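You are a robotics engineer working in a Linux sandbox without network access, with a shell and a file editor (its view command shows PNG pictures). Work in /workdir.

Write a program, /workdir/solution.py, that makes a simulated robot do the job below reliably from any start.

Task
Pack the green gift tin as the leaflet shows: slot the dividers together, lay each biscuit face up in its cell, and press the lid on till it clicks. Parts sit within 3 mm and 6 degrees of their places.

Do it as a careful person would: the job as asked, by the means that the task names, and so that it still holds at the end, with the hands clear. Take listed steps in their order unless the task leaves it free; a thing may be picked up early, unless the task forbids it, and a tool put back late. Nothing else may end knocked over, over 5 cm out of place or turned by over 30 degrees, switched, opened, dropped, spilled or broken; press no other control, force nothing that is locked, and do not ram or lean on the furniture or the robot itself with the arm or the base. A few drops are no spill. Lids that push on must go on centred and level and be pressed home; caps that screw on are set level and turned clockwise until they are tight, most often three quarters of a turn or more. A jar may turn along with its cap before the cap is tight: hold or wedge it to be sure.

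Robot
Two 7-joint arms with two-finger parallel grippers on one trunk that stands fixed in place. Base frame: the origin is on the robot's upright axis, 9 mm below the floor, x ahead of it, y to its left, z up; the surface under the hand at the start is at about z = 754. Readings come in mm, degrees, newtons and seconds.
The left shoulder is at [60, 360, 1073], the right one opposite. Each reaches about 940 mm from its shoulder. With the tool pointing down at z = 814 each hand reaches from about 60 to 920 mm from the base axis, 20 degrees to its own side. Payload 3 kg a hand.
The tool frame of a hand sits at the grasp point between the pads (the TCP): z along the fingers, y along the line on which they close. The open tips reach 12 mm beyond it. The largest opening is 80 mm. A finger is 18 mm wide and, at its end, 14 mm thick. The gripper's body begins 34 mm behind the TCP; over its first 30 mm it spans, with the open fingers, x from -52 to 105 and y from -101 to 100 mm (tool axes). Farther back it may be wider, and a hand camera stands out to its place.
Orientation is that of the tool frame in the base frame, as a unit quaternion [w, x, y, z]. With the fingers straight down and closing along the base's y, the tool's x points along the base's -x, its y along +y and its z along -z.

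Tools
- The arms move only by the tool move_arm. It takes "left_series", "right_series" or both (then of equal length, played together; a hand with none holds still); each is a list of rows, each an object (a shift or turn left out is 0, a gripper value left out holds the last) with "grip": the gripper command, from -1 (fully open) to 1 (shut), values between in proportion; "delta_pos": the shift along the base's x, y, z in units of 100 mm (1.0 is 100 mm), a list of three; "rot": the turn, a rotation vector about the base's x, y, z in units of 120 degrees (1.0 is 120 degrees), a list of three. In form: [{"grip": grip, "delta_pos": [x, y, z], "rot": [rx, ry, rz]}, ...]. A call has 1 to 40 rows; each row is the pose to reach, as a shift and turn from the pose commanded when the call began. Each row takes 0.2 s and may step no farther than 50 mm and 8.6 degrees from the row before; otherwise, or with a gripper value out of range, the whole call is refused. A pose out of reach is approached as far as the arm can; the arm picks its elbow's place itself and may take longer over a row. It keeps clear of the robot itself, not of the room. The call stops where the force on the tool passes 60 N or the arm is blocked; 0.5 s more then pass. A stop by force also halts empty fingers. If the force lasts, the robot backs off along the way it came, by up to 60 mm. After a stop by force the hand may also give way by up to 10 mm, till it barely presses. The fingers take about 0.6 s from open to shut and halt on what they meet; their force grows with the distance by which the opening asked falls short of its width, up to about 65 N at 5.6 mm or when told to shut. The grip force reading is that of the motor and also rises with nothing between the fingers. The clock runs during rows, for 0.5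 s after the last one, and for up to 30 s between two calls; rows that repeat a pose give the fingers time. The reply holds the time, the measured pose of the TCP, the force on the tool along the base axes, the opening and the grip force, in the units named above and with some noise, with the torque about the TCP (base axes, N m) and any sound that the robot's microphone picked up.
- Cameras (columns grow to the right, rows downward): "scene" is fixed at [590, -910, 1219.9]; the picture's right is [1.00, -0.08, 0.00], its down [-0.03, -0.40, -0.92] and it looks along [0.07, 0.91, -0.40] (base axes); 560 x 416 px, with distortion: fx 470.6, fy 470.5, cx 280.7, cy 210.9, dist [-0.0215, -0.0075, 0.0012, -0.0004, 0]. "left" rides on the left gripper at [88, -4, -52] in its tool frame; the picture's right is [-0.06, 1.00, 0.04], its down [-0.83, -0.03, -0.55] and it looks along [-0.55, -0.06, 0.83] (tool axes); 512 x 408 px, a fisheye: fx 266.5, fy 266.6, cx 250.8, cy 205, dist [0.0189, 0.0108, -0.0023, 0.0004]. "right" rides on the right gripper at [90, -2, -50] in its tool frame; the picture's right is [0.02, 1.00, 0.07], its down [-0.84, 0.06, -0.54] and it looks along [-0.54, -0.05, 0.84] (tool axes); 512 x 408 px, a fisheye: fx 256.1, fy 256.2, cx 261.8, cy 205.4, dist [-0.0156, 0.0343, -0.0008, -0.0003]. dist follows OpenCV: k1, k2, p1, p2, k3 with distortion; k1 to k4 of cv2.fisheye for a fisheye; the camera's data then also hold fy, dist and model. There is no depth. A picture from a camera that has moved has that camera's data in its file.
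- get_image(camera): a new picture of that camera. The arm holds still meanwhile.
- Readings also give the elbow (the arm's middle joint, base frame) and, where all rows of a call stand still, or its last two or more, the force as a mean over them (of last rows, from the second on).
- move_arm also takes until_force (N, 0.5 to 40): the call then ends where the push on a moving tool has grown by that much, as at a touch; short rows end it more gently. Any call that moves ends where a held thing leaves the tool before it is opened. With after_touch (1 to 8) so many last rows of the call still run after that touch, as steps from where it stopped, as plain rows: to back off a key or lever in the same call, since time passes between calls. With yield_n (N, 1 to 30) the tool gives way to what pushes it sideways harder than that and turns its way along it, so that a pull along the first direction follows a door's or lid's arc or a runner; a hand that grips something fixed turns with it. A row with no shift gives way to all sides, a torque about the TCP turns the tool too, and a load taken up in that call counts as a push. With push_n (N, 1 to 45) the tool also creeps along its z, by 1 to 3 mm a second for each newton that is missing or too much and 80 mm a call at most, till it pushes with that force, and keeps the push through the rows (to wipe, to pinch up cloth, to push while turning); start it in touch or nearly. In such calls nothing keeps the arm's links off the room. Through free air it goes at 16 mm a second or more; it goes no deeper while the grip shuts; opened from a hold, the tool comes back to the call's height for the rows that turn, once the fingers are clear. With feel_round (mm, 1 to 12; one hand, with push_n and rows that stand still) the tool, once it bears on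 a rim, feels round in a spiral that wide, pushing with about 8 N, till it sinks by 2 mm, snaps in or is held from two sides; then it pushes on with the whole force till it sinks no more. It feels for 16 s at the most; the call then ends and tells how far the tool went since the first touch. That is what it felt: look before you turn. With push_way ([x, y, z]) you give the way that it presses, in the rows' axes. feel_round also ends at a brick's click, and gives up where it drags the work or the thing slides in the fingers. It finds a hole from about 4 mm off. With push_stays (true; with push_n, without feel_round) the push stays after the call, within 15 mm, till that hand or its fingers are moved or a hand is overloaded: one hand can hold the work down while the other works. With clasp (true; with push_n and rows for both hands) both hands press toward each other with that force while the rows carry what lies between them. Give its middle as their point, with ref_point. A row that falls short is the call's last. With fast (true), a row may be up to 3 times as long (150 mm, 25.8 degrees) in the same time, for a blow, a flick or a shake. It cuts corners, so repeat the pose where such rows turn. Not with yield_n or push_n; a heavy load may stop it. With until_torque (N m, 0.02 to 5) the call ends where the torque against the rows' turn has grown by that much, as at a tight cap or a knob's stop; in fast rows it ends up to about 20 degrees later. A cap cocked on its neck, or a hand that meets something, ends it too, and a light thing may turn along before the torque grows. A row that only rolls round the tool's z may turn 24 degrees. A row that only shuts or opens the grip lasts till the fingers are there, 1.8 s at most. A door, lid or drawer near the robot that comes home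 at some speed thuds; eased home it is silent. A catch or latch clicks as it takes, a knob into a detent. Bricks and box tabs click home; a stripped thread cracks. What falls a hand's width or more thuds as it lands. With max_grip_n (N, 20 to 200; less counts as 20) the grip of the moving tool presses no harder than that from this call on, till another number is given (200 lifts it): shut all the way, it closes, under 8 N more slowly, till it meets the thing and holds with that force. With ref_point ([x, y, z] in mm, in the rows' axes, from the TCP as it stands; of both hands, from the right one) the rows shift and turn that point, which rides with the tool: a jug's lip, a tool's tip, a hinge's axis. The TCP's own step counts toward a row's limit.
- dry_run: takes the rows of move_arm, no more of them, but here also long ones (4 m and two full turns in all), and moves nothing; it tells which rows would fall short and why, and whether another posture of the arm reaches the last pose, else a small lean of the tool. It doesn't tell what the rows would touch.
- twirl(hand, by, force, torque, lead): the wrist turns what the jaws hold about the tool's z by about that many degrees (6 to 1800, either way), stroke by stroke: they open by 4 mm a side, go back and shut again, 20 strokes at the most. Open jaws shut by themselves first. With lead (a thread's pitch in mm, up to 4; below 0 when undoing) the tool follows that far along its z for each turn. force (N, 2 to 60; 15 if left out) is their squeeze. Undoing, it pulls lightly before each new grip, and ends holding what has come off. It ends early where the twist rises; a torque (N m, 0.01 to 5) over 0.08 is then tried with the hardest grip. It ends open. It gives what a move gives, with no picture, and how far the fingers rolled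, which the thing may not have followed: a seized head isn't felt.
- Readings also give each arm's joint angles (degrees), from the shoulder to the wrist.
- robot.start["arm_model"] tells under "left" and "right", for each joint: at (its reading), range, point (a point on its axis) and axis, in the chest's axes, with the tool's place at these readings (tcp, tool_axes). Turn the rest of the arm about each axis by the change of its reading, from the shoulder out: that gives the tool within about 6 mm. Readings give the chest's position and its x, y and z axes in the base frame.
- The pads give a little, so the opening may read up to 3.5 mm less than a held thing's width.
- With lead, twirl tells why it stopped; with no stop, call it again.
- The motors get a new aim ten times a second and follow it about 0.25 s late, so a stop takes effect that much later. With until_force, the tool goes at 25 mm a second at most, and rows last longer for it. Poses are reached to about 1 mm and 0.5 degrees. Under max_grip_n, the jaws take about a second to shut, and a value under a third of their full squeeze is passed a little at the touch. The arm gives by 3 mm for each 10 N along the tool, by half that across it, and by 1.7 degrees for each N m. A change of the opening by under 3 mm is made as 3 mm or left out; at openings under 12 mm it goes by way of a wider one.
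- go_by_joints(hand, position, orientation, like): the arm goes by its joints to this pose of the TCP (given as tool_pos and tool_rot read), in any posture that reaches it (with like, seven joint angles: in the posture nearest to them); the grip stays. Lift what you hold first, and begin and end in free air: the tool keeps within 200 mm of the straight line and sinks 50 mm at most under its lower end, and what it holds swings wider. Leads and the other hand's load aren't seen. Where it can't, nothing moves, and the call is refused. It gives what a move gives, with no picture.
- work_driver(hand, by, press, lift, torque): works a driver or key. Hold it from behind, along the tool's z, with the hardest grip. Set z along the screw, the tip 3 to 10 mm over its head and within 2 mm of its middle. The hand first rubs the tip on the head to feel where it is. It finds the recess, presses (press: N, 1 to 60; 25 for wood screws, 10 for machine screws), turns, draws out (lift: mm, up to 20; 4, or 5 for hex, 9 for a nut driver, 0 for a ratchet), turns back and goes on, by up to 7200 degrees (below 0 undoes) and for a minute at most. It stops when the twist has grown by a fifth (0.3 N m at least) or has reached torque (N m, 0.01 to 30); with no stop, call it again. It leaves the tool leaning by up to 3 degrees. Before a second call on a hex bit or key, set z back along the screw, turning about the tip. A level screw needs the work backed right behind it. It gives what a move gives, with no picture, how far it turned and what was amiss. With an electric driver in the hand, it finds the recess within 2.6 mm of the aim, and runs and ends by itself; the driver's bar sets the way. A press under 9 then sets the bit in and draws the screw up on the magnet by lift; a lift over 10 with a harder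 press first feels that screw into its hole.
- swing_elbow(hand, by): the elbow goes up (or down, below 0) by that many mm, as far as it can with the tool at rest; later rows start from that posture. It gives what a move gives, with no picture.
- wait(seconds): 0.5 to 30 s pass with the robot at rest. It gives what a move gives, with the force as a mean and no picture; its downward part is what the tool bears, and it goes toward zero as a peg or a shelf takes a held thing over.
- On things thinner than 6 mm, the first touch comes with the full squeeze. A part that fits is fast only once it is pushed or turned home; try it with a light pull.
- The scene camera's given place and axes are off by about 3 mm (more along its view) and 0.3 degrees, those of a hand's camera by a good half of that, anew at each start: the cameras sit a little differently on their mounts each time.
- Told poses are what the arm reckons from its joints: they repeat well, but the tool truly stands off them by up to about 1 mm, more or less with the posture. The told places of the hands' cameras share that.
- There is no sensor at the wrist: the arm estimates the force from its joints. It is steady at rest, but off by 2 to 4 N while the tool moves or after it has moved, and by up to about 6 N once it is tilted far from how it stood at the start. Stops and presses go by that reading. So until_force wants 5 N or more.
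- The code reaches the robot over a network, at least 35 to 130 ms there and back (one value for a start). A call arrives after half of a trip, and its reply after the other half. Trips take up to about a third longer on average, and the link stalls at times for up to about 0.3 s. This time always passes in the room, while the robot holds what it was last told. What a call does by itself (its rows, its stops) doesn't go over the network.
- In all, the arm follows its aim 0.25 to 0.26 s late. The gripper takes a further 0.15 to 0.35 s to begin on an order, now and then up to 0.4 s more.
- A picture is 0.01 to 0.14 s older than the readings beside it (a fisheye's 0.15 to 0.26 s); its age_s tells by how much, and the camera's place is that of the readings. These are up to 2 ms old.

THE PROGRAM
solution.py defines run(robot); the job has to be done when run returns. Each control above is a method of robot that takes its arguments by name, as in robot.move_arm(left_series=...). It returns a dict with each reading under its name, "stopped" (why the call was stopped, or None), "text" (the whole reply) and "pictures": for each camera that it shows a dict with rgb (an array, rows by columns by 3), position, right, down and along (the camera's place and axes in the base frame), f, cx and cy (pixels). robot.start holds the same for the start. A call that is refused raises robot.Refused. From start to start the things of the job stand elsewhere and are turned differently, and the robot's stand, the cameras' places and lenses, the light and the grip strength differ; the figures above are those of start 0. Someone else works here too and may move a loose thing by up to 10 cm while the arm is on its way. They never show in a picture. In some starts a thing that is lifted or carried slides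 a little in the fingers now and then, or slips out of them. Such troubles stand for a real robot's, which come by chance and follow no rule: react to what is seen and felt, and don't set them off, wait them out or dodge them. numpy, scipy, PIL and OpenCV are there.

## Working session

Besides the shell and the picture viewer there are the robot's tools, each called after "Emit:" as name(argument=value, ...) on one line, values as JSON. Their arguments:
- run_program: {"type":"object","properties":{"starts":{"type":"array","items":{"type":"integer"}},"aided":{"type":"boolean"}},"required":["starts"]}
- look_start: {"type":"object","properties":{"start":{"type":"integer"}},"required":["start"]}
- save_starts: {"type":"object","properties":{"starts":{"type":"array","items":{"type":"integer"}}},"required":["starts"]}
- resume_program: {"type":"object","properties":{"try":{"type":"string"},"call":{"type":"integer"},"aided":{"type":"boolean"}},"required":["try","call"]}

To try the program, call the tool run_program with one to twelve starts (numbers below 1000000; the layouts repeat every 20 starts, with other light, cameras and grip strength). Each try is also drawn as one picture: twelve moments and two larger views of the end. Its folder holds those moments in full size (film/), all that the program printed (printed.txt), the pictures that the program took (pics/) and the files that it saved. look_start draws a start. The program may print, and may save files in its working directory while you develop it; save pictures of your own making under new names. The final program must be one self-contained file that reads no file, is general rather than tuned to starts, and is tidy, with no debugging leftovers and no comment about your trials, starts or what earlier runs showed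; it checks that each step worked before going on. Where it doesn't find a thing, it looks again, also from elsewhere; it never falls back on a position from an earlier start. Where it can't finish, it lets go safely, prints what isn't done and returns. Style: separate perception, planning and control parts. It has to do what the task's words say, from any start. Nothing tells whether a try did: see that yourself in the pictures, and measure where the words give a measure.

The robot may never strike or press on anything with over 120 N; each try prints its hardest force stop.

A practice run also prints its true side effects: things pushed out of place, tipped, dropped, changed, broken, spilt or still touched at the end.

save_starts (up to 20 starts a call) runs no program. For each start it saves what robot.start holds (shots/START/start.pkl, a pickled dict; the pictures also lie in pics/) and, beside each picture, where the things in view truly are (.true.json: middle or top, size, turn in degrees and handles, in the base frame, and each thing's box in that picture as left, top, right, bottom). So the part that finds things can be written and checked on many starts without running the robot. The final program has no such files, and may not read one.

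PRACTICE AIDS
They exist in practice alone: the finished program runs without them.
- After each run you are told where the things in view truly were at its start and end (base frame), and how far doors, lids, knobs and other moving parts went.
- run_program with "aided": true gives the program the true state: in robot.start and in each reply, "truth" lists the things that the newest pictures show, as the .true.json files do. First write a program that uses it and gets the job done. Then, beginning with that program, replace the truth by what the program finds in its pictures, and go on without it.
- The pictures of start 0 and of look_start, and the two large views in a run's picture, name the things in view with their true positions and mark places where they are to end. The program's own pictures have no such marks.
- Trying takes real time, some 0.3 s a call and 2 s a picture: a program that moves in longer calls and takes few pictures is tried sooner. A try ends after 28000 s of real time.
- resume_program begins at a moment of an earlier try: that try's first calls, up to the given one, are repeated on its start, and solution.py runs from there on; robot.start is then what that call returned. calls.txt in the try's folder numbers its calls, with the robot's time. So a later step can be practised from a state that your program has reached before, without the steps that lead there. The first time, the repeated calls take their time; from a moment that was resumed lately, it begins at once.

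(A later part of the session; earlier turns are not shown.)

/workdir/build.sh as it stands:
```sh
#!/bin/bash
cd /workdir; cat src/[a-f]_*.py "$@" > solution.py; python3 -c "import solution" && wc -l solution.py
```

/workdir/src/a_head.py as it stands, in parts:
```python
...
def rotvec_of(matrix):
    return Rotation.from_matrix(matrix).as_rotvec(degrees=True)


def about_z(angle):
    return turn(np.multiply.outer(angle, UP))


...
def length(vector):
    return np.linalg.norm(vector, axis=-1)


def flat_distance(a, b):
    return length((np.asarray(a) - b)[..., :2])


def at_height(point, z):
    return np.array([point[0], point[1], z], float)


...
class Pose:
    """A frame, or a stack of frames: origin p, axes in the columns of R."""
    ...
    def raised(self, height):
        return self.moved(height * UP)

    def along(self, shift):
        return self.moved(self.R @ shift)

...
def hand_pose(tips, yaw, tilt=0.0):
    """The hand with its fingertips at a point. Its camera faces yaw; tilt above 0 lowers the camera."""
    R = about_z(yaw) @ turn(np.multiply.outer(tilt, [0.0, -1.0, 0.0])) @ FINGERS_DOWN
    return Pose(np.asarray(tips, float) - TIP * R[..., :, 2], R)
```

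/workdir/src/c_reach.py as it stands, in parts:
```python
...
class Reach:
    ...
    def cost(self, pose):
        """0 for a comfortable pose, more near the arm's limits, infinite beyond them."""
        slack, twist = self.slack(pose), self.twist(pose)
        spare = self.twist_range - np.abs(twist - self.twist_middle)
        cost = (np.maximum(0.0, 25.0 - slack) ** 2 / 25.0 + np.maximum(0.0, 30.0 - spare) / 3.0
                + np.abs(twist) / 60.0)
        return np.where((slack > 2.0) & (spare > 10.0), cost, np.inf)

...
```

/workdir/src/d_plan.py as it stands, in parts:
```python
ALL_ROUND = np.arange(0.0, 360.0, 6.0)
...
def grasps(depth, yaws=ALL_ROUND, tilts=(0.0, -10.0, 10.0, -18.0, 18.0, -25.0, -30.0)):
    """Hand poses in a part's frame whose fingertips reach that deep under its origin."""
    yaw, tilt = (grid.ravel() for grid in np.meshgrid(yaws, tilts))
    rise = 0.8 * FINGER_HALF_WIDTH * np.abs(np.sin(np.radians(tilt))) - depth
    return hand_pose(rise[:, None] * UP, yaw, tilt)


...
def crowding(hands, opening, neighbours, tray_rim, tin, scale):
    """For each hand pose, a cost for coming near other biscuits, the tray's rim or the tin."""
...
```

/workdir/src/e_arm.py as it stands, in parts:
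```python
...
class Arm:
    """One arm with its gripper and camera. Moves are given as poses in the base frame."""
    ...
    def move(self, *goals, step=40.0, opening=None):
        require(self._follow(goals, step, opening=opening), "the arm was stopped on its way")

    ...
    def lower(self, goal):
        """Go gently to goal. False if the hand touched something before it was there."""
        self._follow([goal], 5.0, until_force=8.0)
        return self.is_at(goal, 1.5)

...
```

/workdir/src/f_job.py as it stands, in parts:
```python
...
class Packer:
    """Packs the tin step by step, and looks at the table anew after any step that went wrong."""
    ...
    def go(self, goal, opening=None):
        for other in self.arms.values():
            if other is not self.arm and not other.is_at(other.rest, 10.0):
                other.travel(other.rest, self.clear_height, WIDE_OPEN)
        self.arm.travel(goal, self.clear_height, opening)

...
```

```bash
cd /workdir && cat src/f_job.py
```

```text
# ---------------------------------------------------------------------------------------------
# The job
# ---------------------------------------------------------------------------------------------

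AHEAD, LEFT, RIGHT = (660.0, 30.0), (600.0, 330.0), (640.0, -260.0)
VANTAGES = [AHEAD, LEFT, RIGHT, (700.0, 500.0), (700.0, 200.0), (700.0, -120.0), (700.0, -450.0),
            (480.0, 480.0), (480.0, 0.0), (480.0, -400.0)]
TRIES = 4


class Packer:
    """Packs the tin step by step, and looks at the table anew after any step that went wrong."""

    def __init__(self, robot):
        self.robot = robot
        self.arms = {side: Arm(robot, side) for side in ("left", "right")}
        self.reaches = {side: arm.reach for side, arm in self.arms.items()}
        self.arm = self.arms["left"]
        self.table, self.scale = ROUGH_TABLE_HEIGHT, 1.0
        self.tin, self.cards, self.biscuits, self.tray_rim, self.in_cells = None, [], [], np.zeros((0, 3)), {}
        self.needs, self.keep_off = [], []
        self.mishap_at = None

    def run(self):
        steps = [("find the tin", self.find_tin), ("bring the tin within reach", self.prepare)]
        steps += [(f"slot in divider {number + 1}", partial(self.slot_card, number)) for number in range(4)]
        steps += [(f"lay the {kind} biscuit in cell {cell}", partial(self.lay_biscuit, cell))
                  for cell, kind in CELLS.items()]
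        steps += [("set the lid on", self.set_lid_on), ("press the lid home", self.press_lid_home)]
        for number, (name, step) in enumerate(steps):
            if not any(self.attempt(name, step) for _ in range(TRIES)):
                print("Not done: " + "; ".join(name for name, _ in steps[number:]) + ".")
                return
        print("The tin is packed and its lid has clicked shut.")

    def attempt(self, name, step):
        try:
            step()
            return True
        except (Trouble, self.robot.Refused) as trouble:
            print(f"Could not {name}: {trouble}.")
            self.mishap_at = self.arm.pose.p
            with suppress(Trouble, self.robot.Refused):
                self.let_go()
            return False

    def let_go(self):
        """Set down what the hand holds, if possible where it came from, and lift the hand clear."""
        arm, origin = self.arm, self.arm.taken_from
        if origin:
            if not arm.is_at(origin, 3.0):
                with suppress(Trouble):
                    self.go(origin.raised(25.0))
                arm.lower(arm.aim.raised(origin.p[2] - arm.aim.p[2]))
            arm.release()
        arm.move(arm.aim.raised(max(0.0, self.clear_height + 30.0 - arm.aim.p[2])))

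    # Moving and looking. One arm works at a time, while the other rests at its side.

    @property
    def clear_height(self):
        return self.table + TIN_HEIGHT * self.scale + 58.0

    def go(self, goal, opening=None):
        for other in self.arms.values():
            if other is not self.arm and not other.is_at(other.rest, 10.0):
                other.travel(other.rest, self.clear_height, WIDE_OPEN)
        self.arm.travel(goal, self.clear_height, opening)

    def nearest_arm(self, point):
        return min(self.arms.values(), key=lambda arm: flat_distance(point, arm.reach.shoulder))

    def outward(self, point):
        return bearing(point - self.arm.reach.shoulder)

    def look_at(self, target, distance, yaws=ALL_ROUND, slant=0.0):
        hand = plan_look(self.arm.reach, self.arm.mount.p, target, distance, yaws, slant)
        self.go(hand, None if self.arm.taken_from else WIDE_OPEN)
        return self.arm.look()

    def search(self, near):
        """Views of the table from one place after another, beginning near a point."""
        near = at_height(near, self.table)
        for place in sorted({tuple(near[:2]), *VANTAGES}, key=lambda place: length(near[:2] - place)):
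            place = at_height(place, self.table)
            if not self.arm.taken_from:
                self.arm = self.nearest_arm(place)
            yield self.look_at(place, 400.0, [0.0])

    def choose(self, carry):
        require(np.isfinite(carry.cost), "no arm reaches it")
        self.arm = self.arms[carry.side]
        return carry

    def take(self, hand, thickness, force=200):
        self.arm.move(hand.raised(self.arm.aim.p[2] - hand.p[2]))
        require(self.arm.lower(hand), "the fingers met something on their way down")
        self.arm.clamp(thickness, force)

    # The tin.

    def find_tin(self):
        spot = partial(spot_tin, z=self.table + TIN_HEIGHT, scales=np.arange(0.86, 1.15, 0.04))
        for glimpse in filter(None, map(spot, self.search(AHEAD))):
            above = self.look_at(glimpse.pose.p, 280.0)
            rough = spot(above)
            if not rough:
                continue
            middle = rough.pose.p
            views = [self.look_at(middle, 170.0, [self.outward(middle) + veer], 27.0) for veer in (80.0, 0.0, -80.0)]
            fit = measure_tin([above, *views], rough)
            if fit:
                self.tin, self.scale = Pose(fit.pose.p, about_z(wrap(fit.pose.yaw, 90.0))), fit.scale
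                self.table, self.mishap_at = self.tin.p[2] - TIN_HEIGHT * self.scale, None
                return
        raise Trouble("it is nowhere to be seen")

    def tin_is_in(self, view):
        """Update the tin's place from a view. False if it isn't seen about where it was."""
        level = Pose(at_height(self.tin.p, self.table + TIN_HEIGHT * self.scale), self.tin.R)
        fit = track_tin(view, level, self.scale)
        if fit:
            self.tin = fit.pose
        return bool(fit)

    def view_tin(self):
        """A view of the whole tin from above, wherever it stands now."""
        others = self.search(self.tin.p)
        while not self.tin_is_in(view := self.look_at(self.tin.p, 230.0)):
            rough = next(filter(None, (spot_tin(other, self.tin.p[2], [self.scale]) for other in others)), None)
            pose = require(rough, "the tin is nowhere to be seen").pose
            self.tin = Pose(pose.p, about_z(wrap(pose.yaw, 90.0, self.tin.yaw)))
        return view

    def prepare(self):
        self.cards = require(next(self.card_sightings(LEFT), None), "no dividers are to be seen")
        self.find_biscuits(RIGHT)
        rack, tray = self.cards[0].p, np.mean([biscuit.pose.p for biscuit in self.biscuits], 0)
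        self.needs = [(self.nearest_arm(rack).reach, 42.0), (self.nearest_arm(tray).reach, 0.0)]
        self.keep_off = [(card.along([end * CARD_HALF * self.scale, 0, 0]).p, 45.0)
                         for card in self.cards[:4] for end in (1, -1)]
        self.keep_off += [(biscuit.pose.p, 65.0) for biscuit in self.biscuits]
        self.take_stock()
        self.pull_tin_in()

    def take_stock(self):
        """After a mishap, find the tin anew and forget where the loose parts were. Gives the mishap's place."""
        place = self.mishap_at
        if place is not None:
            self.cards, self.biscuits = [], []
            self.inspect_cells()
            self.pull_tin_in()
        self.mishap_at = None
        return place

    def pull_tin_in(self):
        """Slide the tin nearer by its wall, if an arm could not work over all of it."""
        if all(reach.slack(hand_pose(self.tin.p, 0.0)) > slack - 10.0 for reach, slack in self.needs):
            return
        shift = plan_pull(self.tin, self.scale, self.needs, self.keep_off)
        facing = wrap(0.0, 90.0, bearing(shift) - self.tin.yaw) - 90.0

        def wall():
            return self.tin.spun(facing).along([0.0, TIN_HALF * self.scale, 0.0])

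        carry = self.choose(plan_carry(self.reaches, wall(), wall().moved(shift), 360.0, edge_grasps(10.0)))
        self.view_tin()
        self.go((wall() * carry.grasp).raised(22.0), 24.0)
        self.take(wall() * carry.grasp, TIN_WALL, 30)
        self.arm.taken_from = None
        try:
            self.arm.move(self.arm.aim.moved(shift), step=10.0)
        finally:
            self.arm.open_to(24.0)
        self.tin = self.tin.moved(shift)
        self.view_tin()

    # The dividers.

    def card_sightings(self, near):
        for view in self.search(near):
            cards = [card for card in spot_cards(view, self.table + RACK_TOP * self.scale, self.scale)
                     if outside_square(card.p, self.tin, TIN_HALF * self.scale) > 35.0]
            if cards:
                yield cards[:6]

    def beside(self, card):
        return self.look_at(card.p, 165.0, [wrap(card.yaw + 90.0, 180.0, self.outward(card.p))], 27.0)

    def find_card(self, slots_up):
        """A card in the rack that stands the right way up."""
        sightings = self.card_sightings(LEFT)
        while True:
            for guess in sorted(self.cards[:4], key=lambda card: card.p[0]) + self.cards[4:]:
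                view = self.beside(guess)
                fit = fit_whole_card(view, guess, self.scale)
                if fit and has_slots_up(view, fit.pose, self.scale) == slots_up:
                    self.cards = [card for card in self.cards if card is not guess]
                    return fit.pose
            self.cards = require(next(sightings, None), "none is to be seen standing the right way up")

    def card_over_seat(self, number):
        """The card that stands in or over a seat, or None."""
        seat = card_seat(self.tin, self.scale, number)
        top = self.look_at(seat.p, 165.0, [wrap(seat.yaw, 180.0, self.outward(seat.p))], CLEAR_SLANT)
        side = self.beside(seat)
        require(self.tin_is_in(side), "the tin has moved")
        return measure_card(top, side, card_seat(self.tin, self.scale, number), self.scale)

    def is_seated(self, card, number):
        ends = self.scale * CARD_HALF * np.array([[1.0, 0, 0], [-1.0, 0, 0]])
        seat = card_seat(self.tin, self.scale, number)
        return card and np.abs((seat.inverse() * card).apply(ends)[:, 1:]).max() < TOLERANCE

    def slot_card(self, number):
        card = None if self.take_stock() is None else self.card_over_seat(number)
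        if self.is_seated(card, number):
            return
        card = card or self.find_card(slots_up=number < 2)
        carry = self.choose(plan_carry(self.reaches, card, card_seat(self.tin, self.scale, number), 180.0,
                                       edge_grasps(15.0)))
        self.go((card * carry.grasp).raised(28.0), 18.0)
        fit = require(fit_card(self.arm.look(), card, self.scale, [0, 3, 0, 0, 0, 2, 0], 5.0), "it has moved")
        self.take(fit.pose * carry.grasp, CARD_THICKNESS)
        self.arm.move(self.arm.aim.raised(20.0), step=8.0)
        self.insert_card(number, carry)
        self.arm.release()
        require(self.is_seated(self.card_over_seat(number), number), "it doesn't sit right")

    def insert_card(self, number, carry):
        entry = (TIN_HEIGHT - TIN_FLOOR) * self.scale

        def line(offset=(0.0, 0.0)):
            return card_seat(self.tin, self.scale, number).spun(carry.spin).along([*offset, 0.0]) * carry.grasp

        def limit(height):
            return 8.0 if height > entry - 4.0 else 14.0 if height < 1.0 else 22.0

        for offset in ((0.0, 0.0), (0.0, 1.5), (0.0, -1.5), (2.5, 0.0), (-2.5, 0.0)):
            self.go(line().raised(entry + 18.0))
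            if not self.tin_is_in(self.arm.look()):
                self.view_tin()
                self.go(line().raised(entry + 18.0))
            self.arm.move(line(offset).raised(entry + 8.0))
            require(self.arm.is_at(line(offset).raised(entry + 8.0), 1.5), "the hand can't get over its seat")
            if self.arm.press(line(offset), limit, 3.5) < 7.0:
                return
        raise Trouble("it jams")

    # The biscuits.

    def find_biscuits(self, near):
        """Search until all the biscuits that are not yet in cells are known."""
        self.biscuits, rims = [], []
        for view in self.search(near):
            self.arm.move(self.arm.reach.drawn_in(self.arm.aim.moved(self.arm.reach.shoulder * [0, 0.22, 0]), 10.0))
            for biscuit in spot_biscuits([view, self.arm.look()], self.table, self.scale):
                top = biscuit.pose.p
                in_tin = outside_square(top, self.tin, TIN_HALF * self.scale) < 0 and top[2] < self.tin.p[2] - 12.0
                in_reach = self.nearest_arm(top).reach.slack(hand_pose(top, 0.0)) > -85.0
                if in_reach and not in_tin and all(flat_distance(top, other.pose.p) > 15.0 for other in self.biscuits):
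                    self.biscuits.append(biscuit)
            if self.biscuits:
                rims.append(spot_tray_rim(view, self.biscuits, self.table, self.scale))
            if len(self.biscuits) + len(self.in_cells) >= len(CELLS):
                break
        require(self.biscuits, "no biscuit is to be seen lying face up")
        self.tray_rim = np.vstack(rims)

    def inspect_cells(self):
        view = self.view_tin()
        found = {cell: biscuit_at(view, biscuit_seat(self.tin, self.scale, cell), self.scale, 14.0) for cell in CELLS}
        self.in_cells = {cell: biscuit for cell, biscuit in found.items() if biscuit}

    def lay_biscuit(self, cell):
        mishap = self.take_stock()
        if cell not in self.in_cells:
            if not any(biscuit.kind == CELLS[cell] for biscuit in self.biscuits):
                self.find_biscuits(RIGHT if mishap is None else mishap)
            self.deliver_biscuit(*self.fetch_biscuit(cell), cell)
            self.inspect_cells()
        self.centre_biscuit(cell)

    def fetch_biscuit(self, cell):
        """Pick up the handiest biscuit for a cell. Gives it as it lies in the hand's frame, and its carry."""
        width, kind = 2 * BISCUIT_RADIUS * self.scale, CELLS[cell]
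        seat, options = biscuit_seat(self.tin, self.scale, cell), grasps(11.0 * self.scale)

        def plan(biscuit):
            face = biscuit.pose.levelled()
            neighbours = [other.pose.p for other in self.biscuits if other is not biscuit]
            rim = self.tray_rim[flat_distance(self.tray_rim, biscuit.pose.p) < 55.0]
            costs = crowding(face * options, width + 9.0, neighbours, rim, self.tin, self.scale)
            on_tin = outside_square(biscuit.pose.p, self.tin, TIN_HALF * self.scale) < width / 2
            return biscuit, plan_carry(self.reaches, face, seat, SYMMETRY[kind], options, costs - 1e3 * on_tin)

        plans = require([plan(biscuit) for biscuit in self.biscuits if biscuit.kind == kind], "none lies face up")
        guess, carry = min(plans, key=lambda pair: pair[1].cost)
        hand = guess.pose.levelled() * self.choose(carry).grasp
        self.go(hand.raised(130.0), width + 9.0)
        above = self.arm.look()
        self.arm.move(hand.raised(32.0))
        biscuit = find_biscuit([self.arm.look(), above], guess.lie, self.scale, 4.0)
        require(biscuit and biscuit.kind == kind, "it has moved")
        hand = biscuit.lie * carry.grasp
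        self.arm.move(hand.raised(18.0))
        if not self.arm.lower(hand):
            require(self.arm.pose.p[2] < hand.p[2] + 6.0, "the fingers met something on their way down")
            self.arm.move(self.arm.pose.raised(0.7))
        self.arm.cradle(width)
        self.biscuits = [other for other in self.biscuits if other is not guess]
        return Biscuit(kind, self.arm.pose.inverse() * biscuit.lie), carry

    def deliver_biscuit(self, held, carry, cell):
        """Lower a biscuit into its cell as far as the fingers can go, and let go of it."""
        def release_pose(hand, face):
            goal = delivering(hand, face, biscuit_seat(self.tin, self.scale, cell).spun(carry.spin))
            return goal.raised(self.tin.p[2] + 3.0 - lowest_tip(goal, self.arm.opening))

        self.go(release_pose(carry.grasp, carry.grasp * held.pose).raised(40.0))
        view = self.arm.look()
        seen = fit_face([view], Biscuit(held.kind, view.hand * held.pose), self.scale, [1, 1, 2, 3, 3, 8, 0], 3.0)
        face = carry.grasp * view.hand.inverse() * require(seen, "it has shifted in the fingers").pose
        if not self.tin_is_in(view):
            self.view_tin()
            self.go(release_pose(carry.grasp, face).raised(40.0))
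        goal = release_pose(carry.grasp, face)
        self.arm.move(goal.raised(10.0))
        require(self.arm.lower(goal), "something is in the way over the cell")
        self.arm.release()

    def centre_biscuit(self, cell):
        """Check the biscuit in a cell, and slide it to its seat under the shut fingertips if it is off."""
        for nudges in range(5):
            biscuit = self.in_cells.get(cell)
            require(biscuit and biscuit.kind == CELLS[cell], "it doesn't lie face up in its cell")
            shift, spin = misplacement(biscuit, biscuit_seat(self.tin, self.scale, cell))
            if max(length(shift) / TOLERANCE, abs(spin) / TURN_TOLERANCE) < 0.7 + 0.05 * nudges:
                return
            face = biscuit.pose.levelled()
            hand = face * self.choose(plan_carry(self.reaches, face, face, 360.0, grasps(0.0))).grasp
            self.go(hand.raised(45.0), 0.0)
            self.arm.open_to(0.0)
            self.arm.move(hand.raised(5.0))
            self.arm.rub(shift, spin)
            self.inspect_cells()
        raise Trouble("it lies off the middle of its cell")

    # The lid.

    def view_lid(self, guess):
        views = [self.look_at(guess.p, 220.0, [self.outward(guess.p) + veer], 25.0) for veer in (-45.0, 45.0)]
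        return fit_lid(views, guess, self.scale, 10.0)

    def find_lid(self, near):
        for view in self.search(near):
            rough = spot_lid(view, self.table + 2 * LID_SKIRT * self.scale, self.scale)
            fit = rough and self.view_lid(rough.pose)
            if fit:
                return fit.pose
        raise Trouble("it is nowhere to be seen")

    def set_lid_on(self):
        mishap = self.take_stock()
        lid = self.find_lid(LEFT if mishap is None else mishap)
        carry = self.choose(plan_carry(self.reaches, lid, self.tin, 90.0, grasps(14.0 - KNOB_HEIGHT * self.scale)))
        self.inspect_cells()
        for cell in CELLS:
            self.centre_biscuit(cell)
        self.choose(carry)
        self.go((lid * carry.grasp).raised(45.0), 50.0)
        fit = fit_lid([self.arm.look()], lid, self.scale, 4.0)
        require(fit and length(fit.pose.p - lid.p) < 6.0, "it has moved")
        self.take(fit.pose * carry.grasp, 2 * KNOB_RADIUS * self.scale)
        seat = self.tin.raised(LID_SEAT * self.scale).spun(carry.spin)
        self.go((seat * carry.grasp).raised(30.0))
        view = self.arm.look()
        held = require(fit_lid([view], view.hand * carry.grasp.inverse(), self.scale, 8.0), "it has shifted in the fingers")
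        line = seat * held.pose.inverse() * view.hand
        self.arm.move(line.raised(LID_SKIRT + 6.0))
        height = self.arm.press(line, lambda height: 8.0 if height > 7.5 else LID_FORCE, 3.5, CLICK)
        require(height < 7.5, "it doesn't go over the rim")
        self.clicked = CLICK in self.arm.heard
        self.arm.release()

    def press_lid_home(self):
        """Press with shut fingers, first on the knob and then round it, until the lid has clicked and lies level."""
        seat = self.tin.raised(LID_SEAT * self.scale)
        for spot in [KNOB_HEIGHT * UP, *(80.0 * heading(np.arange(45.0, 360.0, 90.0)))]:
            lid = require(self.view_lid(seat), "it isn't to be seen on the tin").pose
            if self.clicked and lid.lean < 1.2 and lid.p[2] < seat.p[2] + TOLERANCE:
                return
            place = lid.along(self.scale * spot).levelled()
            hand = place * self.choose(plan_carry(self.reaches, place, place, 360.0, grasps(0.0))).grasp
            self.go(hand.raised(8.0), 0.0)
            self.arm.press(hand, lambda height: LID_FORCE, 3.5, CLICK)
            self.clicked |= CLICK in self.arm.heard
        raise Trouble("it doesn't click shut")


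def run(robot):
    Packer(robot).run()
```

```bash
cd /workdir && cat dev/rec.py dev/ex5.py dev/ex6.py dev/data.py dev/c.py; ls runs
```

```text
# ---- development recorder (not part of the final program)
import pickle as _pickle, sys as _sys, time as _time
_run = run
class _Rec:
    def __init__(s, robot):
        s._r = robot; s.start = robot.start; s.Refused = robot.Refused; s.log = [('start', {}, robot.start, '')]; s.truth = {}
    def __getattr__(s, n):
        f = getattr(s._r, n)
        def call(**kw):
            fr = _sys._getframe(1); names = []
            while fr and fr.f_code.co_name not in ('run', 'attempt'): names.append(fr.f_code.co_name); fr = fr.f_back
            r = f(**kw); s.log.append((n, kw, r, '<'.join(names)))
            if r.get('stopped') or r.get('heard') or 'out of reach' in r.get('text', ''):
                note('!!', '<'.join(names[1:]), r.get('stopped'), r.get('heard'), [str(r[k])[:120] for k in r if 'reach' in k])
            return r
        return call
NOTES = []
def note(*a):
    NOTES.append('[%d] ' % (len(REC.log) - 1) + ' '.join(str(np.round(x, 2)) if isinstance(x, (float, np.ndarray, np.floating)) else str(x) for x in a))
def _true(name, p):
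    c = [t for t in REC.log[-1][2].get('truth') or [] if name in t['name']]
    return min(c, key=lambda t: length(t['centre'] - p)) if c else None
def _after(cls, name):
    def deco(g):
        f = getattr(cls, name)
        def w(self, *a, **k):
            r = f(self, *a, **k); g(self, r, *a, **k); return r
        setattr(cls, name, w)
    return deco
@_after(Packer, 'attempt')
def _(s, r, name, step): note('STEP', name, r, 't', [l[2]['time_s'] for l in REC.log if 'time_s' in l[2]][-1])
@_after(Packer, 'find_tin')
def _(s, r):
    t = _true('green gift', s.tin.p); note('tin', s.tin.p, s.tin.yaw, round(s.scale, 4), s.table, t and (t['centre'], t['yaw'], round(t['size'][0] / 194, 3), t['foot_top_z']))
@_after(Packer, 'prepare')
def _(s, r): note('prepared', s.tin.p, s.tin.yaw, len(s.cards), len(s.biscuits), len(s.tray_rim))
@_after(Packer, 'find_biscuits')
def _(s, r, near): note('biscuits', [(b.kind[0], *np.round(b.pose.p - s.table * UP).astype(int).tolist(), int(b.pose.lean)) for b in s.biscuits])
@_after(Packer, 'is_seated')
def _(s, r, card, n): note('seated', r, card and (card_seat(s.tin, s.scale, n).inverse() * card).apply(np.array([[93., 0, 0], [-93, 0, 0]])).ravel())
@_after(Packer, 'inspect_cells')
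def _(s, r):
    o = []
    for c, b in s.in_cells.items():
        d, a = misplacement(b, biscuit_seat(s.tin, s.scale, c)); o.append('%s%.1f/%.0f' % (b.kind[0], length(d), a))
        t, T = _true('biscuit', b.pose.p), _true('green gift', s.tin.p)
        if t and T:
            psi = wrap(T['yaw'], 90, s.tin.yaw); o[-1] += '(%.1f/%.0f)' % (flat_distance(t['centre'], biscuit_seat(Pose(np.array(T['centre']), about_z(psi)), T['size'][0] / 194, c).p), wrap(psi - t['yaw'], SYMMETRY[b.kind]))
    note('cells', *o)
@_after(Packer, 'view_lid')
def _(s, r, g): note('lid', *([r.pose.p - s.tin.p, wrap(r.pose.yaw - s.tin.yaw, 90), r.pose.lean, r.support] if r else [None]))
@_after(Arm, 'press')
def _(s, r, line, *a):
    L = []
    for l in REC.log[-2::-1]:
        if not l[3].startswith('_send<press'): break
        L.append('%.1f:%.0f' % (l[2][s.side + '_tool_pos'][2] - line.p[2], l[2][s.side + '_wrist_force'][2]))
    note('press', s.pose.p - line.p, *L[::-1])
@_after(Arm, 'cradle')
def _(s, r, w): note('cradle', s.side, s.opening - w, s.squeeze, s.pinch, 'lean', s.pose.lean)
@_after(Arm, 'clamp')
def _(s, r, *a): note('clamp', s.side, s.opening, 'lean', s.pose.lean)
@_after(Arm, 'rub')
def _(s, r, *a): note('RUB', *a)
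def run(robot):
    global REC
    REC = _Rec(robot); t = _time.process_time()
    try: _run(REC)
    finally:
        note('cpu', _time.process_time() - t)
        _pickle.dump(REC.log, open('rec.pkl', 'wb'))
        open('notes.txt', 'w').write('\n'.join(NOTES) + '\n')

def run(robot):
    P=Packer(robot); A=P.arm=P.arms['right']; out=[]
    P.go(hand_pose([660,-200,1070],0,-10)); T=robot.get_image(camera='right')['truth']
    B=sorted([t for t in T if 'bisc' in t['name']],key=lambda t:flat_distance(t['centre'],A.reach.shoulder))
    s=[t for t in T+robot.start['truth'] if 'green gift' in t['name']][0]['size'][0]/194; w=45.5*s
    plan=[('plain',0,0),('plain',18,4),('two',0,1),('two',18,5),('200',0,2),('200',18,6),('two20',0,3),('two20',18,7)]
    for mode,tilt,k in plan:
        b=B[k]; top=at_height(b['centre'],b['foot_top_z'][1])
        h=Pose(top,np.eye(3))*grasps(11*s,[bearing(top-A.reach.shoulder)],[tilt])[0]
        P.go(h.raised(20),w+9); A.lower(h); A.heard=''; o=[]
        kw={'200':{'max_grip_n':200},'two20':{'max_grip_n':20}}.get(mode,{})
        for pinch in (.3,.6,.6,.9,.9,1.2,1.2,1.5,1.5,1.8,2.1,2.4,2.7):
            if 'two' in mode: A._send([A.aim]*2,w-pinch+3.2,**kw)
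            A._send([A.aim]*3,w-pinch,**kw); o.append('%.1f>%.1f:%.0f'%(pinch,A.opening-w,A.squeeze)) if True else 0
            if A.heard: break
            A._send([A.aim]*2,w+9,**kw)
        out.append(' '.join([mode,str(tilt),b['name'][:4],*o,A.heard]))
        A._send([A.aim]*2,w+9)
    open('notes.txt','w').write('\n'.join(out)+'\n')
_s=Arm._send
def _send(self,*a,**k):
    try: return _s(self,*a,**k)
    except Trouble: return 'left'
Arm._send=_send

def run(robot):
    P=Packer(robot); A=P.arm=P.arms['left']; out=[]
    P.go(hand_pose([660,400,1070],0,-10)); T=robot.get_image(camera='left')['truth']
    lid=[t for t in T if 'lid' in t['name']][0]; s=lid['size'][0]/201; w=22.9*s
    def send(ask,n,wig=0,**kw):
        rows=[{'grip':float(1-ask/40),'delta_pos':[0,0,wig*(k%2==0 and k<n-1)/100]} for k in range(n)]
        return robot.move_arm(left_series=rows,**kw)
    f=lambda r,t:'%.1f:%.0f@%.1f'%(r['left_grip_width']-w,r['left_grasp_force'],r['time_s']-t)
    for where in ('air','knob'):
        if where=='knob':
            h=hand_pose(np.array(lid['handles'][0])-7*UP,0); P.go(h.raised(30),w+20); A.lower(h); send(w-3,3); send(w+9,2); r=send(w-2,3); out.append('w %.2f %s'%(w,r['left_grip_width'])); w=r['left_grip_width']+.3
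        for n,wig in ((3,0),(1,0),(4,.6)):
            for pinch in (0,.3,.6,.9,1.2,1.6,2.,2.4) if where=='knob' else (0,.3,.6):
                o=[]
                for rep in range(3 if where=='knob' else 2):
                    t=send(w+9,2)['time_s']; o.append(f(send(w-pinch,n,wig),t))
                    for k in range(2): o.append(f(robot.wait(seconds=.5),t))
                    o.append('|')
                out.append(' '.join([where,str(n),'%.1f'%pinch,*o]))
    send(w+9,2)
    open('notes.txt','w').write('\n'.join(out)+'\n')
import pickle,glob,sys,os,numpy as np,cv2
sys.path.insert(0,'/workdir/dev')
from sheet import sheet
np.set_printoptions(precision=2,suppress=True,linewidth=200)
for f in sorted(glob.glob('/workdir/src/[a-d]_*.py')): exec(compile(open(f).read(),f,'exec'))
class Shot: pass
def shots(run):
    log=pickle.load(open(f'/workdir/runs/{run}/rec.pkl','rb')); out=[]
    for i,(n,kw,r,tag) in enumerate(log):
        if 'left_tool_pos' in r: last=r
        for cam,p in (r.get('pictures') or {}).items():
            if cam=='scene': continue
            s=Shot(); s.i=i; s.cam=cam; s.pic=p; s.stack=tag; s.tag=tag.split(':')[-1] if i else 'start'; s.truth=r.get('truth'); s.hand=None; s.opening=80; s.run=run
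            if cam!='scene':
                w,x,y,z=last[cam+'_tool_rot']; s.hand=Pose(np.array(last[cam+'_tool_pos'],float),Rotation.from_quat([x,y,z,w]).as_matrix()); s.opening=last[cam+'_grip_width']
            out.append(s)
    for cam in ('left','right'):
        ss=[s for s in out if s.cam==cam]; mount=ss[0].hand.inverse()*camera_pose(ss[0].pic)
        E=[find_mount_error(View(s.pic,mount,opening=s.opening)) for s in ss[:5] if s.opening>75]; E=[e for e in E if e is not None]
        for s in ss: s.mount=mount; s.err=np.median(E,0); s.errs=E
    return out
def V(s): return View(s.pic,s.mount,s.opening,s.err)
def tin_truth(s):
    t=sel(s.truth,'green gift')
    if not t: return None,None
    t=t[0]; sc=t['size'][0]/194; z=(t['centre'][2]+20*sc+t['foot_top_z'][0]+40*sc+t['foot_top_z'][1])/3
    return Pose(at_height(t['centre'],z),about_z(t['yaw'])),sc
RUNS=[os.path.basename(os.path.dirname(f)) for f in sorted(glob.glob('/workdir/runs/01[23]_*/rec.pkl'))]
def sel(T,n): return [t for t in T if n in t['name']]
def draw(s,v,P,ok=None,z=3,pad=25,gamma=.7,crop=True):
    uv=v.project(P); H,W=v.image.shape[:2]
    ins=(uv>0).all(1)&(uv<[W,H]).all(1)
    lo=np.clip(uv[ins].min(0)-pad,0,None).astype(int) if crop and ins.any() else np.array([0,0]); hi=(uv[ins].max(0)+pad).astype(int) if crop and ins.any() else [W,H]
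    im=cv2.resize((255*(s.pic['rgb'][lo[1]:hi[1],lo[0]:hi[0]]/255.)**gamma).astype(np.uint8),None,fx=z,fy=z,interpolation=cv2.INTER_CUBIC)
    for k,u in enumerate(uv):
        if ins[k]: cv2.circle(im,tuple(int(round(c)) for c in (u-lo+.5)*z-.5),1,(0,255,255) if ok is None or ok[k] else (255,0,0),-1)
    return im if s.cam=='scene' else im[::-1,::-1].copy()
import pickle,sys,numpy as np
log=pickle.load(open(f'/workdir/runs/{sys.argv[1]}/rec.pkl','rb'))
for i in eval(sys.argv[2]):
    n,kw,r,tag=log[i]
    if n!='move_arm': print(i,n,tag); continue
    side='left' if 'left_series' in kw else 'right'; rows=kw[side+'_series']; g=rows[-1].get('grip')
    p=np.array(r[side+'_tool_pos']); T=[t for t in r.get('truth') or [] if 'bisc' in t['name']]
    t=min(T,key=lambda t:np.linalg.norm(t['centre']-p)) if T else None
    print(i,tag[6:40],len(rows),'ask',g and round(40*(1-g),2),p,r[side+'_wrist_force'],r[side+'_grip_width'],r[side+'_grasp_force'],r.get('heard'),t and (np.round(t['centre']-p,1),t['size']),r['time_s'])
002_start1
003_start0
004_start0
005_start7
007_start6
008_start6
009_start18
009_start6
010_start6
011_start6
012_start100
012_start101
012_start102
012_start103
012_start104
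012_start105
012_start107
012_start108
012_start109
012_start110
013_start111
013_start112
013_start113
013_start114
013_start115
013_start116
013_start117
013_start119
014_start203
014_start204
015_start112
015_start204
016_start112
```

```bash
cd /workdir && cat runs/016*/printed.txt | head -60; cat runs/015*/printed.txt | head -80
```

```text
(no output)
```

```bash
cd /workdir && cat runs/016*/notes.txt | cut -c1-220 | sed -n 9,22p; cat runs/015*/notes.txt
```

```text
air 4 0.6 -0.2:0@1.5 -0.2:0@2.6 -0.2:0@3.6 | -0.2:0@1.7 -0.2:0@2.8 -0.2:0@3.9 |
w 21.76 21.3
knob 3 0.0 -0.9:57@1.1 -0.9:57@2.1 -0.9:57@3.2 | 0.0:14@1.2 0.0:15@2.3 0.0:14@3.3 | -0.9:57@1.1 -0.9:56@2.1 -0.9:56@3.2 |
knob 3 0.3 -0.9:60@1.4 -0.9:60@2.5 -0.9:61@3.5 | -0.9:60@1.4 -0.9:59@2.5 -0.9:59@3.5 | -0.9:60@1.4 -0.9:60@2.5 -0.9:59@3.5 |
knob 3 0.6 -0.9:60@1.5 -0.9:60@2.6 -0.9:60@3.6 | -0.9:60@1.5 -0.9:60@2.6 -0.9:60@3.6 | -0.9:60@1.4 -0.9:60@2.5 -0.9:60@3.6 |
knob 3 0.9 0.0:16@1.8 0.0:16@2.8 0.0:16@3.9 | 0.0:17@1.8 0.0:17@2.8 0.0:17@3.9 | 0.0:18@1.7 0.0:17@2.8 0.0:17@3.8 |
knob 3 1.2 0.0:17@1.6 0.0:17@2.7 0.0:16@3.8 | 0.0:17@1.6 0.0:18@2.6 0.0:17@3.7 | 0.0:17@1.8 0.0:17@2.8 0.0:17@3.9 |
knob 3 1.6 0.0:17@1.5 0.0:17@2.6 0.0:17@3.6 | 0.0:17@1.7 0.0:16@2.8 0.0:17@3.8 | 0.0:17@1.7 0.0:17@2.8 0.0:17@3.9 |
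knob 3 2.0 -0.3:19@1.4 -0.3:18@2.4 -0.3:18@3.5 | -0.3:19@1.6 -0.3:19@2.6 -0.3:19@3.7 | -0.3:18@1.3 -0.3:18@2.4 -0.3:18@3.4 |
knob 3 2.4 -0.3:24@1.3 -0.3:24@2.4 -0.3:24@3.4 | -0.3:22@1.6 -0.3:22@2.6 -0.3:23@3.7 | -0.3:23@1.4 -0.3:23@2.4 -0.3:23@3.6 |
knob 1 0.0 0.3:4@1.2 0.3:5@2.3 0.3:5@3.3 | 0.0:15@0.9 0.0:14@2.0 0.0:14@3.0 | 0.0:15@1.1 0.0:15@2.2 0.0:15@3.3 |
knob 1 0.3 -0.9:60@1.2 -0.9:60@2.3 -0.9:60@3.4 | -0.9:60@1.3 -0.9:60@2.4 -0.9:60@3.4 | -0.6:60@0.9 -0.9:60@2.0 -0.9:59@3.0 |
knob 1 0.6 -0.9:60@1.5 -0.9:60@2.6 -0.9:60@3.6 | -0.9:60@1.5 -0.9:61@2.6 -0.9:60@3.6 | -0.6:62@1.0 -0.9:60@2.0 -0.9:60@3.1 |
knob 1 0.9 0.0:16@1.4 0.0:16@2.4 0.0:16@3.5 | 0.0:17@1.0 0.0:18@2.1 0.0:17@3.1 | 0.0:17@1.3 0.0:17@2.6 0.0:17@3.6 |
plain 0 choc 0.3>-0.3:0 0.6>-0.3:0 crash
plain 18 apri 0.3>-0.3:16 0.6>-10.2:0 crash
two 0 apri 0.3>-0.3:0 0.6>-0.3:0 0.6>-0.3:0 0.9>-1.2:0 0.9>-1.2:0 1.2>-1.2:0 1.2>-1.2:0 1.5>-1.2:0 1.5>-1.2:0 1.8>-2.4:0 2.1>-2.4:0 2.4>-2.4:0 2.7>-2.4:0 
two 18 rasp 0.3>0.0:2 0.6>-0.3:5 0.6>-0.6:0 crash
200 0 choc 0.3>-0.6:0 0.6>-0.6:0 0.6>-0.6:0 0.9>-1.5:0 0.9>-1.5:0 1.2>-1.5:0 1.2>-1.5:0 1.5>-1.5:0 1.5>-1.5:0 1.8>-1.5:0 2.1>-2.4:0 2.4>-2.4:0 2.7>-2.4:0 
200 18 apri 0.3>-0.3:1 0.6>-0.3:0 0.6>-0.3:0 0.9>-0.3:5 0.9>-0.6:6 1.2>-0.6:7 1.2>-0.6:6 1.5>-0.6:8 crash
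two20 0 choc 0.3>0.3:5 0.6>-1.2:59 crash
two20 18 choc 0.3>0.0:0 0.6>0.0:0 0.6>0.0:0 0.9>0.0:0 0.9>0.0:0 1.2>0.0:0 1.2>0.0:0 1.5>0.0:0 1.5>0.0:0 1.8>-0.9:14 2.1>-0.9:13 2.4>-0.9:12 2.7>-0.9:18 
plain 0 apri 0.3>-10.0:0 crash
plain 18 choc 0.3>0.1:0 0.6>-0.3:3 0.6>-0.2:1 0.9>-0.4:4 0.9>-0.5:0 crash
two 0 choc 0.3>0.4:4 0.6>-1.0:0 crash
two 18 apri 0.3>-0.8:43 crash
200 0 choc 0.3>-1.0:43 crash
200 18 choc 0.3>-0.6:44 crash
two20 0 rasp 0.3>-0.7:0 0.6>-0.6:0 0.6>-0.7:0 0.9>-0.6:0 0.9>-0.6:0 1.2>-1.6:0 1.2>-1.5:0 1.5>-1.5:0 1.5>-1.6:0 1.8>-1.5:0 2.1>-2.5:0 2.4>-2.5:0 2.7>-2.3:0 
two20 18 apri 0.3>-1.3:0 0.6>-1.3:0 0.6>-1.3:0 0.9>-1.3:0 0.9>-0.8:0 1.2>-0.7:0 1.2>-0.7:0 1.5>-1.7:0 1.5>-1.7:0 1.8>-1.7:0 2.1>-2.3:0 2.4>-2.3:0 2.7>-2.3:0 
```

```bash
cd /workdir && cat > dev/ex7.py <<'EOF'

def run(robot):
    import pickle
    P=Packer(robot); A=P.arm=P.arms['right']; out=[]; rng=np.random.default_rng(int(robot.start['left_tool_pos'][0]*10))
    P.go(hand_pose([660,-200,1070],0,-10)); T=robot.get_image(camera='right')['truth']
    B=sorted([t for t in T if 'bisc' in t['name']],key=lambda t:flat_distance(t['centre'],A.reach.shoulder))
    tin=[t for t in T+robot.start['truth'] if 'green gift' in t['name']][0]
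    s=tin['size'][0]/194; w=45.5*s; P.table=tin['foot_top_z'][0]
    tinp=Pose(at_height(tin['centre'],tin['foot_top_z'][1]),about_z(tin['yaw']))
    modes=[(200,2.2),(200,3.0),(20,3.0),(20,99),(23,99),(20,5.0)]
    n=int(rng.integers(6))
    for k,b in enumerate(B):
      try:
        top=at_height(b['centre'],b['foot_top_z'][1])
        opt=grasps(11*s,ALL_ROUND,[(0.,-10.,-18.)[k%3]])
        hs=Pose(top,np.eye(3))*opt
        c=A.reach.cost(hs.raised(20))+crowding(hs,w+9,[at_height(o['centre'],o['foot_top_z'][1]) for o in B if o is not b],np.zeros((0,3)),tinp,s)
        if not np.isfinite(c.min()): continue
        g=opt[c.argmin()]
        P.go((Pose(top,np.eye(3))*g).raised(60),w+9)
        T=robot.get_image(camera='right')['truth']
        b2=min([t for t in T if 'bisc' in t['name']],key=lambda t:flat_distance(t['centre'],top))
        if flat_distance(b2['centre'],top)>4: continue
        top=at_height(b2['centre'],top[2]); h=Pose(top,np.eye(3))*g
        A.move(h.raised(18)); A.lower(h); A.heard=''
        for rep in range(24):
            mx,pinch=modes[n%6]; n+=1
            yaw=rng.uniform(-10,10); off=rng.uniform(-1,1)
            A._send([(Pose(top,about_z(yaw))*g).along([0,off,0])]*3) if length(rotvec_of((Pose(top,about_z(yaw))*g).R@A.aim.R.T))<8 else A.move((Pose(top,about_z(yaw))*g).along([0,off,0]))
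            A._send([A.aim]*3,max(0,w-pinch+rng.uniform(-.3,.3)),max_grip_n=mx)
            out.append((k,rep,mx,pinch,round(A.opening-w,1),A.squeeze,A.heard,round(float(g.lean))))
            if A.heard: break
            A._send([A.aim]*2,w+9)
        A._send([A.aim]*2,w+9)
      except Trouble as e: print(e)
    pickle.dump(out,open('out.pkl','wb'))
_s=Arm._send
def _send(self,*a,**k):
    try: return _s(self,*a,**k)
    except Trouble: return 'left'
Arm._send=_send
EOF
./build.sh dev/ex7.py
```

```text
1319 solution.py
```

Emit:
run_program(starts=[204,112,6,101], aided=true)

```text
start 204: the program ran to its end; ended at 326 s after 224 calls; force stops 0; side effects: linzer chocolate broken; linzer chocolate broken; linzer chocolate broken; linzer apricot broken; linzer apricot broken; linzer raspberry broken; picture: runs/017_start204/film.png
truly, at the start (base frame, mm): green gift tin middle [758.0, 178.0, 762.0], turned 26.0 degrees; card divider middle [568.0, 475.0, 763.0], turned 94.0 degrees; card divider middle [602.0, 478.0, 763.0], turned 94.0 degrees; card divider middle [637.0, 480.0, 763.0], turned 94.0 degrees; card divider middle [671.0, 483.0, 763.0], turned 94.0 degrees; chocolate sandwich biscuit middle [666.0, -89.0, 753.0], turned 24.0 degrees; chocolate sandwich biscuit middle [715.0, -136.0, 753.0], turned -87.0 degrees; chocolate sandwich biscuit middle [810.0, -191.0, 753.0], turned -66.0 degrees; chocolate sandwich biscuit middle [864.0, -110.0, 753.0], turned 16.0 degrees; apricot sandwich biscuit middle [707.0, -229.0, 753.0], turned -150.0 degrees; apricot sandwich biscuit middle [846.0, 9.0, 753.0], turned 87.0 degrees; apricot sandwich biscuit middle [790.0, -105.0, 753.0], turned -54.0 degrees; apricot sandwich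 biscuit middle [910.0, -157.0, 753.0], turned 3.0 degrees; raspberry sandwich biscuit middle [744.0, -64.0, 753.0], turned 116.0 degrees; gift tin lid middle [819.0, 586.0, 773.0], turned -7.0 degrees; small baking tray middle [784.0, -125.0, 747.0], turned -69.0 degrees
truly, at the end (base frame, mm): green gift tin middle [758.0, 178.0, 762.0], turned 26.0 degrees; card divider middle [568.0, 475.0, 763.0], turned 94.0 degrees; card divider middle [602.0, 478.0, 763.0], turned 94.0 degrees; card divider middle [637.0, 480.0, 763.0], turned 94.0 degrees; card divider middle [671.0, 483.0, 763.0], turned 94.0 degrees; chocolate sandwich biscuit middle [-9789.0, 14368.0, -59995.0], turned 24.0 degrees; chocolate sandwich biscuit middle [-9890.0, 15363.0, -59995.0], turned -87.0 degrees; chocolate sandwich biscuit middle [810.0, -191.0, 753.0], turned -67.0 degrees; chocolate sandwich biscuit middle [864.0, -110.0, 753.0], turned 16.0 degrees; apricot sandwich biscuit middle [-10194.0, 18347.0, -59996.0], turned -150.0 degrees; apricot sandwich biscuit middle [846.0, 9.0, 753.0], turned 87.0 degrees; apricot sandwich biscuit middle [790.0, -105.0, 753.0], turned -54.0 degrees; apricot sandwich biscuit middle [910.0, -157.0, 753.0], turned 3.0 degrees; raspberry sandwich biscuit middle [743.0, -65.0, 753.0], turned 117.0 degrees; gift tin lid middle [819.0, 586.0, 773.0], turned -7.0 degrees; small baking tray middle [784.0, -125.0, 747.0], turned -69.0 degrees

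start 112: the program ran to its end; ended at 215 s after 153 calls; force stops 0; side effects: linzer chocolate broken; linzer chocolate broken; linzer chocolate broken; linzer chocolate broken; linzer apricot broken; linzer apricot broken; picture: runs/017_start112/film.png
truly, at the start (base frame, mm): green gift tin middle [698.0, 232.0, 756.0], turned -101.0 degrees; card divider middle [441.0, 521.0, 757.0], turned 88.0 degrees; card divider middle [472.0, 519.0, 757.0], turned 88.0 degrees; card divider middle [504.0, 518.0, 757.0], turned 88.0 degrees; card divider middle [535.0, 517.0, 757.0], turned 88.0 degrees; chocolate sandwich biscuit middle [594.0, -53.0, 748.0], turned -111.0 degrees; chocolate sandwich biscuit middle [564.0, -153.0, 748.0], turned 99.0 degrees; chocolate sandwich biscuit middle [668.0, -226.0, 748.0], turned 59.0 degrees; chocolate sandwich biscuit middle [762.0, -121.0, 748.0], turned -16.0 degrees; apricot sandwich biscuit middle [597.0, -198.0, 748.0], turned 151.0 degrees; apricot sandwich biscuit middle [740.0, -38.0, 748.0], turned 77.0 degrees; apricot sandwich biscuit middle [679.0, -152.0, 748.0], turned 173.0 degrees; apricot sandwich biscuit middle [744.0, -209.0, 748.0], turned -156.0 degrees; raspberry sandwich biscuit middle [653.0, -61.0, 748.0], turned 80.0 degrees; gift tin lid middle [660.0, 513.0, 767.0], turned 88.0 degrees; small baking tray middle [669.0, -128.0, 743.0], turned -89.0 degrees
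truly, at the end (base frame, mm): green gift tin middle [698.0, 232.0, 756.0], turned -101.0 degrees; card divider middle [441.0, 521.0, 757.0], turned 88.0 degrees; card divider middle [472.0, 519.0, 757.0], turned 88.0 degrees; card divider middle [504.0, 518.0, 757.0], turned 88.0 degrees; card divider middle [535.0, 517.0, 757.0], turned 88.0 degrees; chocolate sandwich biscuit middle [-10154.0, 14213.0, -60001.0], turned -111.0 degrees; chocolate sandwich biscuit middle [-10273.0, 15206.0, -60001.0], turned 98.0 degrees; chocolate sandwich biscuit middle [668.0, -225.0, 748.0], turned 59.0 degrees; chocolate sandwich biscuit middle [763.0, -123.0, 748.0], turned -16.0 degrees; apricot sandwich biscuit middle [-10630.0, 18185.0, -60001.0], turned 151.0 degrees; apricot sandwich biscuit middle [742.0, -38.0, 748.0], turned 78.0 degrees; apricot sandwich biscuit middle [679.0, -152.0, 748.0], turned 173.0 degrees; apricot sandwich biscuit middle [770.0, -224.0, 748.0], turned -156.0 degrees; raspberry sandwich biscuit middle [652.0, -61.0, 748.0], turned 80.0 degrees; gift tin lid middle [660.0, 513.0, 767.0], turned 88.0 degrees; small baking tray middle [669.0, -129.0, 743.0], turned -89.0 degrees

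start 6: the program ran to its end; ended at 537 s after 367 calls; force stops 0; side effects: linzer chocolate broken; linzer chocolate broken; linzer apricot broken; linzer apricot broken; linzer raspberry broken; picture: runs/017_start6/film.png
truly, at the start (base frame, mm): green gift tin middle [662.0, -14.0, 759.0], turned 14.0 degrees; card divider middle [476.0, 244.0, 760.0], turned 93.0 degrees; card divider middle [509.0, 245.0, 760.0], turned 93.0 degrees; card divider middle [542.0, 247.0, 760.0], turned 93.0 degrees; card divider middle [575.0, 248.0, 760.0], turned 93.0 degrees; chocolate sandwich biscuit middle [524.0, -263.0, 751.0], turned 107.0 degrees; chocolate sandwich biscuit middle [556.0, -316.0, 751.0], turned -83.0 degrees; chocolate sandwich biscuit middle [619.0, -431.0, 751.0], turned 141.0 degrees; chocolate sandwich biscuit middle [738.0, -328.0, 751.0], turned 166.0 degrees; apricot sandwich biscuit middle [736.0, -253.0, 751.0], turned 106.0 degrees; apricot sandwich biscuit middle [631.0, -243.0, 751.0], turned -48.0 degrees; apricot sandwich biscuit middle [627.0, -355.0, 751.0], turned 57.0 degrees; apricot sandwich biscuit middle [697.0, -422.0, 751.0], turned 116.0 degrees; raspberry sandwich biscuit middle [546.0, -417.0, 751.0], turned 86.0 degrees; gift tin lid middle [707.0, 254.0, 771.0], turned 93.0 degrees; divider board middle [634.0, 251.0, 746.0], turned -87.0 degrees
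truly, at the end (base frame, mm): green gift tin middle [662.0, -14.0, 759.0], turned 14.0 degrees; card divider middle [476.0, 244.0, 760.0], turned 93.0 degrees; card divider middle [509.0, 245.0, 760.0], turned 93.0 degrees; card divider middle [542.0, 247.0, 760.0], turned 93.0 degrees; card divider middle [575.0, 248.0, 760.0], turned 93.0 degrees; chocolate sandwich biscuit middle [-8946.0, 14878.0, -59998.0], turned 107.0 degrees; chocolate sandwich biscuit middle [-8982.0, 15877.0, -59998.0], turned -81.0 degrees; chocolate sandwich biscuit middle [619.0, -430.0, 751.0], turned 142.0 degrees; chocolate sandwich biscuit middle [740.0, -328.0, 751.0], turned 165.0 degrees; apricot sandwich biscuit middle [737.0, -253.0, 751.0], turned 106.0 degrees; apricot sandwich biscuit middle [689.0, -282.0, 751.0], turned -47.0 degrees; apricot sandwich biscuit middle [627.0, -355.0, 751.0], turned 57.0 degrees; apricot sandwich biscuit middle [697.0, -422.0, 751.0], turned 116.0 degrees; raspberry sandwich biscuit middle [-9229.0, 22873.0, -59998.0], turned 86.0 degrees; gift tin lid middle [707.0, 254.0, 771.0], turned 93.0 degrees; small baking tray middle [638.0, -338.0, 746.0], turned -94.0 degrees

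start 101: the program ran to its end; ended at 516 s after 347 calls; force stops 0; side effects: linzer chocolate broken; linzer chocolate broken; linzer chocolate broken; linzer apricot broken; linzer apricot broken; linzer raspberry broken; picture: runs/017_start101/film.png
truly, at the start (base frame, mm): green gift tin middle [636.0, -17.0, 759.0], turned -159.0 degrees; card divider middle [487.0, 231.0, 760.0], turned 93.0 degrees; card divider middle [518.0, 232.0, 760.0], turned 93.0 degrees; card divider middle [549.0, 234.0, 760.0], turned 93.0 degrees; card divider middle [580.0, 235.0, 760.0], turned 93.0 degrees; chocolate sandwich biscuit middle [531.0, -271.0, 751.0], turned -85.0 degrees; chocolate sandwich biscuit middle [564.0, -320.0, 751.0], turned 46.0 degrees; chocolate sandwich biscuit middle [657.0, -439.0, 751.0], turned 155.0 degrees; chocolate sandwich biscuit middle [705.0, -318.0, 751.0], turned -138.0 degrees; apricot sandwich biscuit middle [550.0, -422.0, 751.0], turned 74.0 degrees; apricot sandwich biscuit middle [723.0, -417.0, 751.0], turned 160.0 degrees; apricot sandwich biscuit middle [615.0, -341.0, 751.0], turned 23.0 degrees; apricot sandwich biscuit middle [713.0, -236.0, 751.0], turned 29.0 degrees; raspberry sandwich biscuit middle [615.0, -240.0, 751.0], turned -102.0 degrees; gift tin lid middle [705.0, 241.0, 770.0], turned 93.0 degrees; small baking tray middle [638.0, -324.0, 746.0], turned -80.0 degrees
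truly, at the end (base frame, mm): green gift tin middle [636.0, -17.0, 759.0], turned -159.0 degrees; card divider middle [487.0, 231.0, 760.0], turned 93.0 degrees; card divider middle [518.0, 232.0, 760.0], turned 93.0 degrees; card divider middle [549.0, 234.0, 760.0], turned 93.0 degrees; card divider middle [580.0, 235.0, 760.0], turned 93.0 degrees; chocolate sandwich biscuit middle [-8162.0, 15310.0, -59998.0], turned -84.0 degrees; chocolate sandwich biscuit middle [-8146.0, 16310.0, -59998.0], turned 46.0 degrees; chocolate sandwich biscuit middle [657.0, -422.0, 751.0], turned 155.0 degrees; chocolate sandwich biscuit middle [701.0, -296.0, 751.0], turned -134.0 degrees; apricot sandwich biscuit middle [552.0, -407.0, 751.0], turned 76.0 degrees; apricot sandwich biscuit middle [720.0, -412.0, 751.0], turned 154.0 degrees; apricot sandwich biscuit middle [-8068.0, 21309.0, -59998.0], turned 22.0 degrees; apricot sandwich biscuit middle [704.0, -212.0, 751.0], turned 32.0 degrees; raspberry sandwich biscuit middle [605.0, -223.0, 751.0], turned -99.0 degrees; gift tin lid middle [705.0, 241.0, 770.0], turned 93.0 degrees; small baking tray middle [634.0, -305.0, 746.0], turned -76.0 degrees
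```

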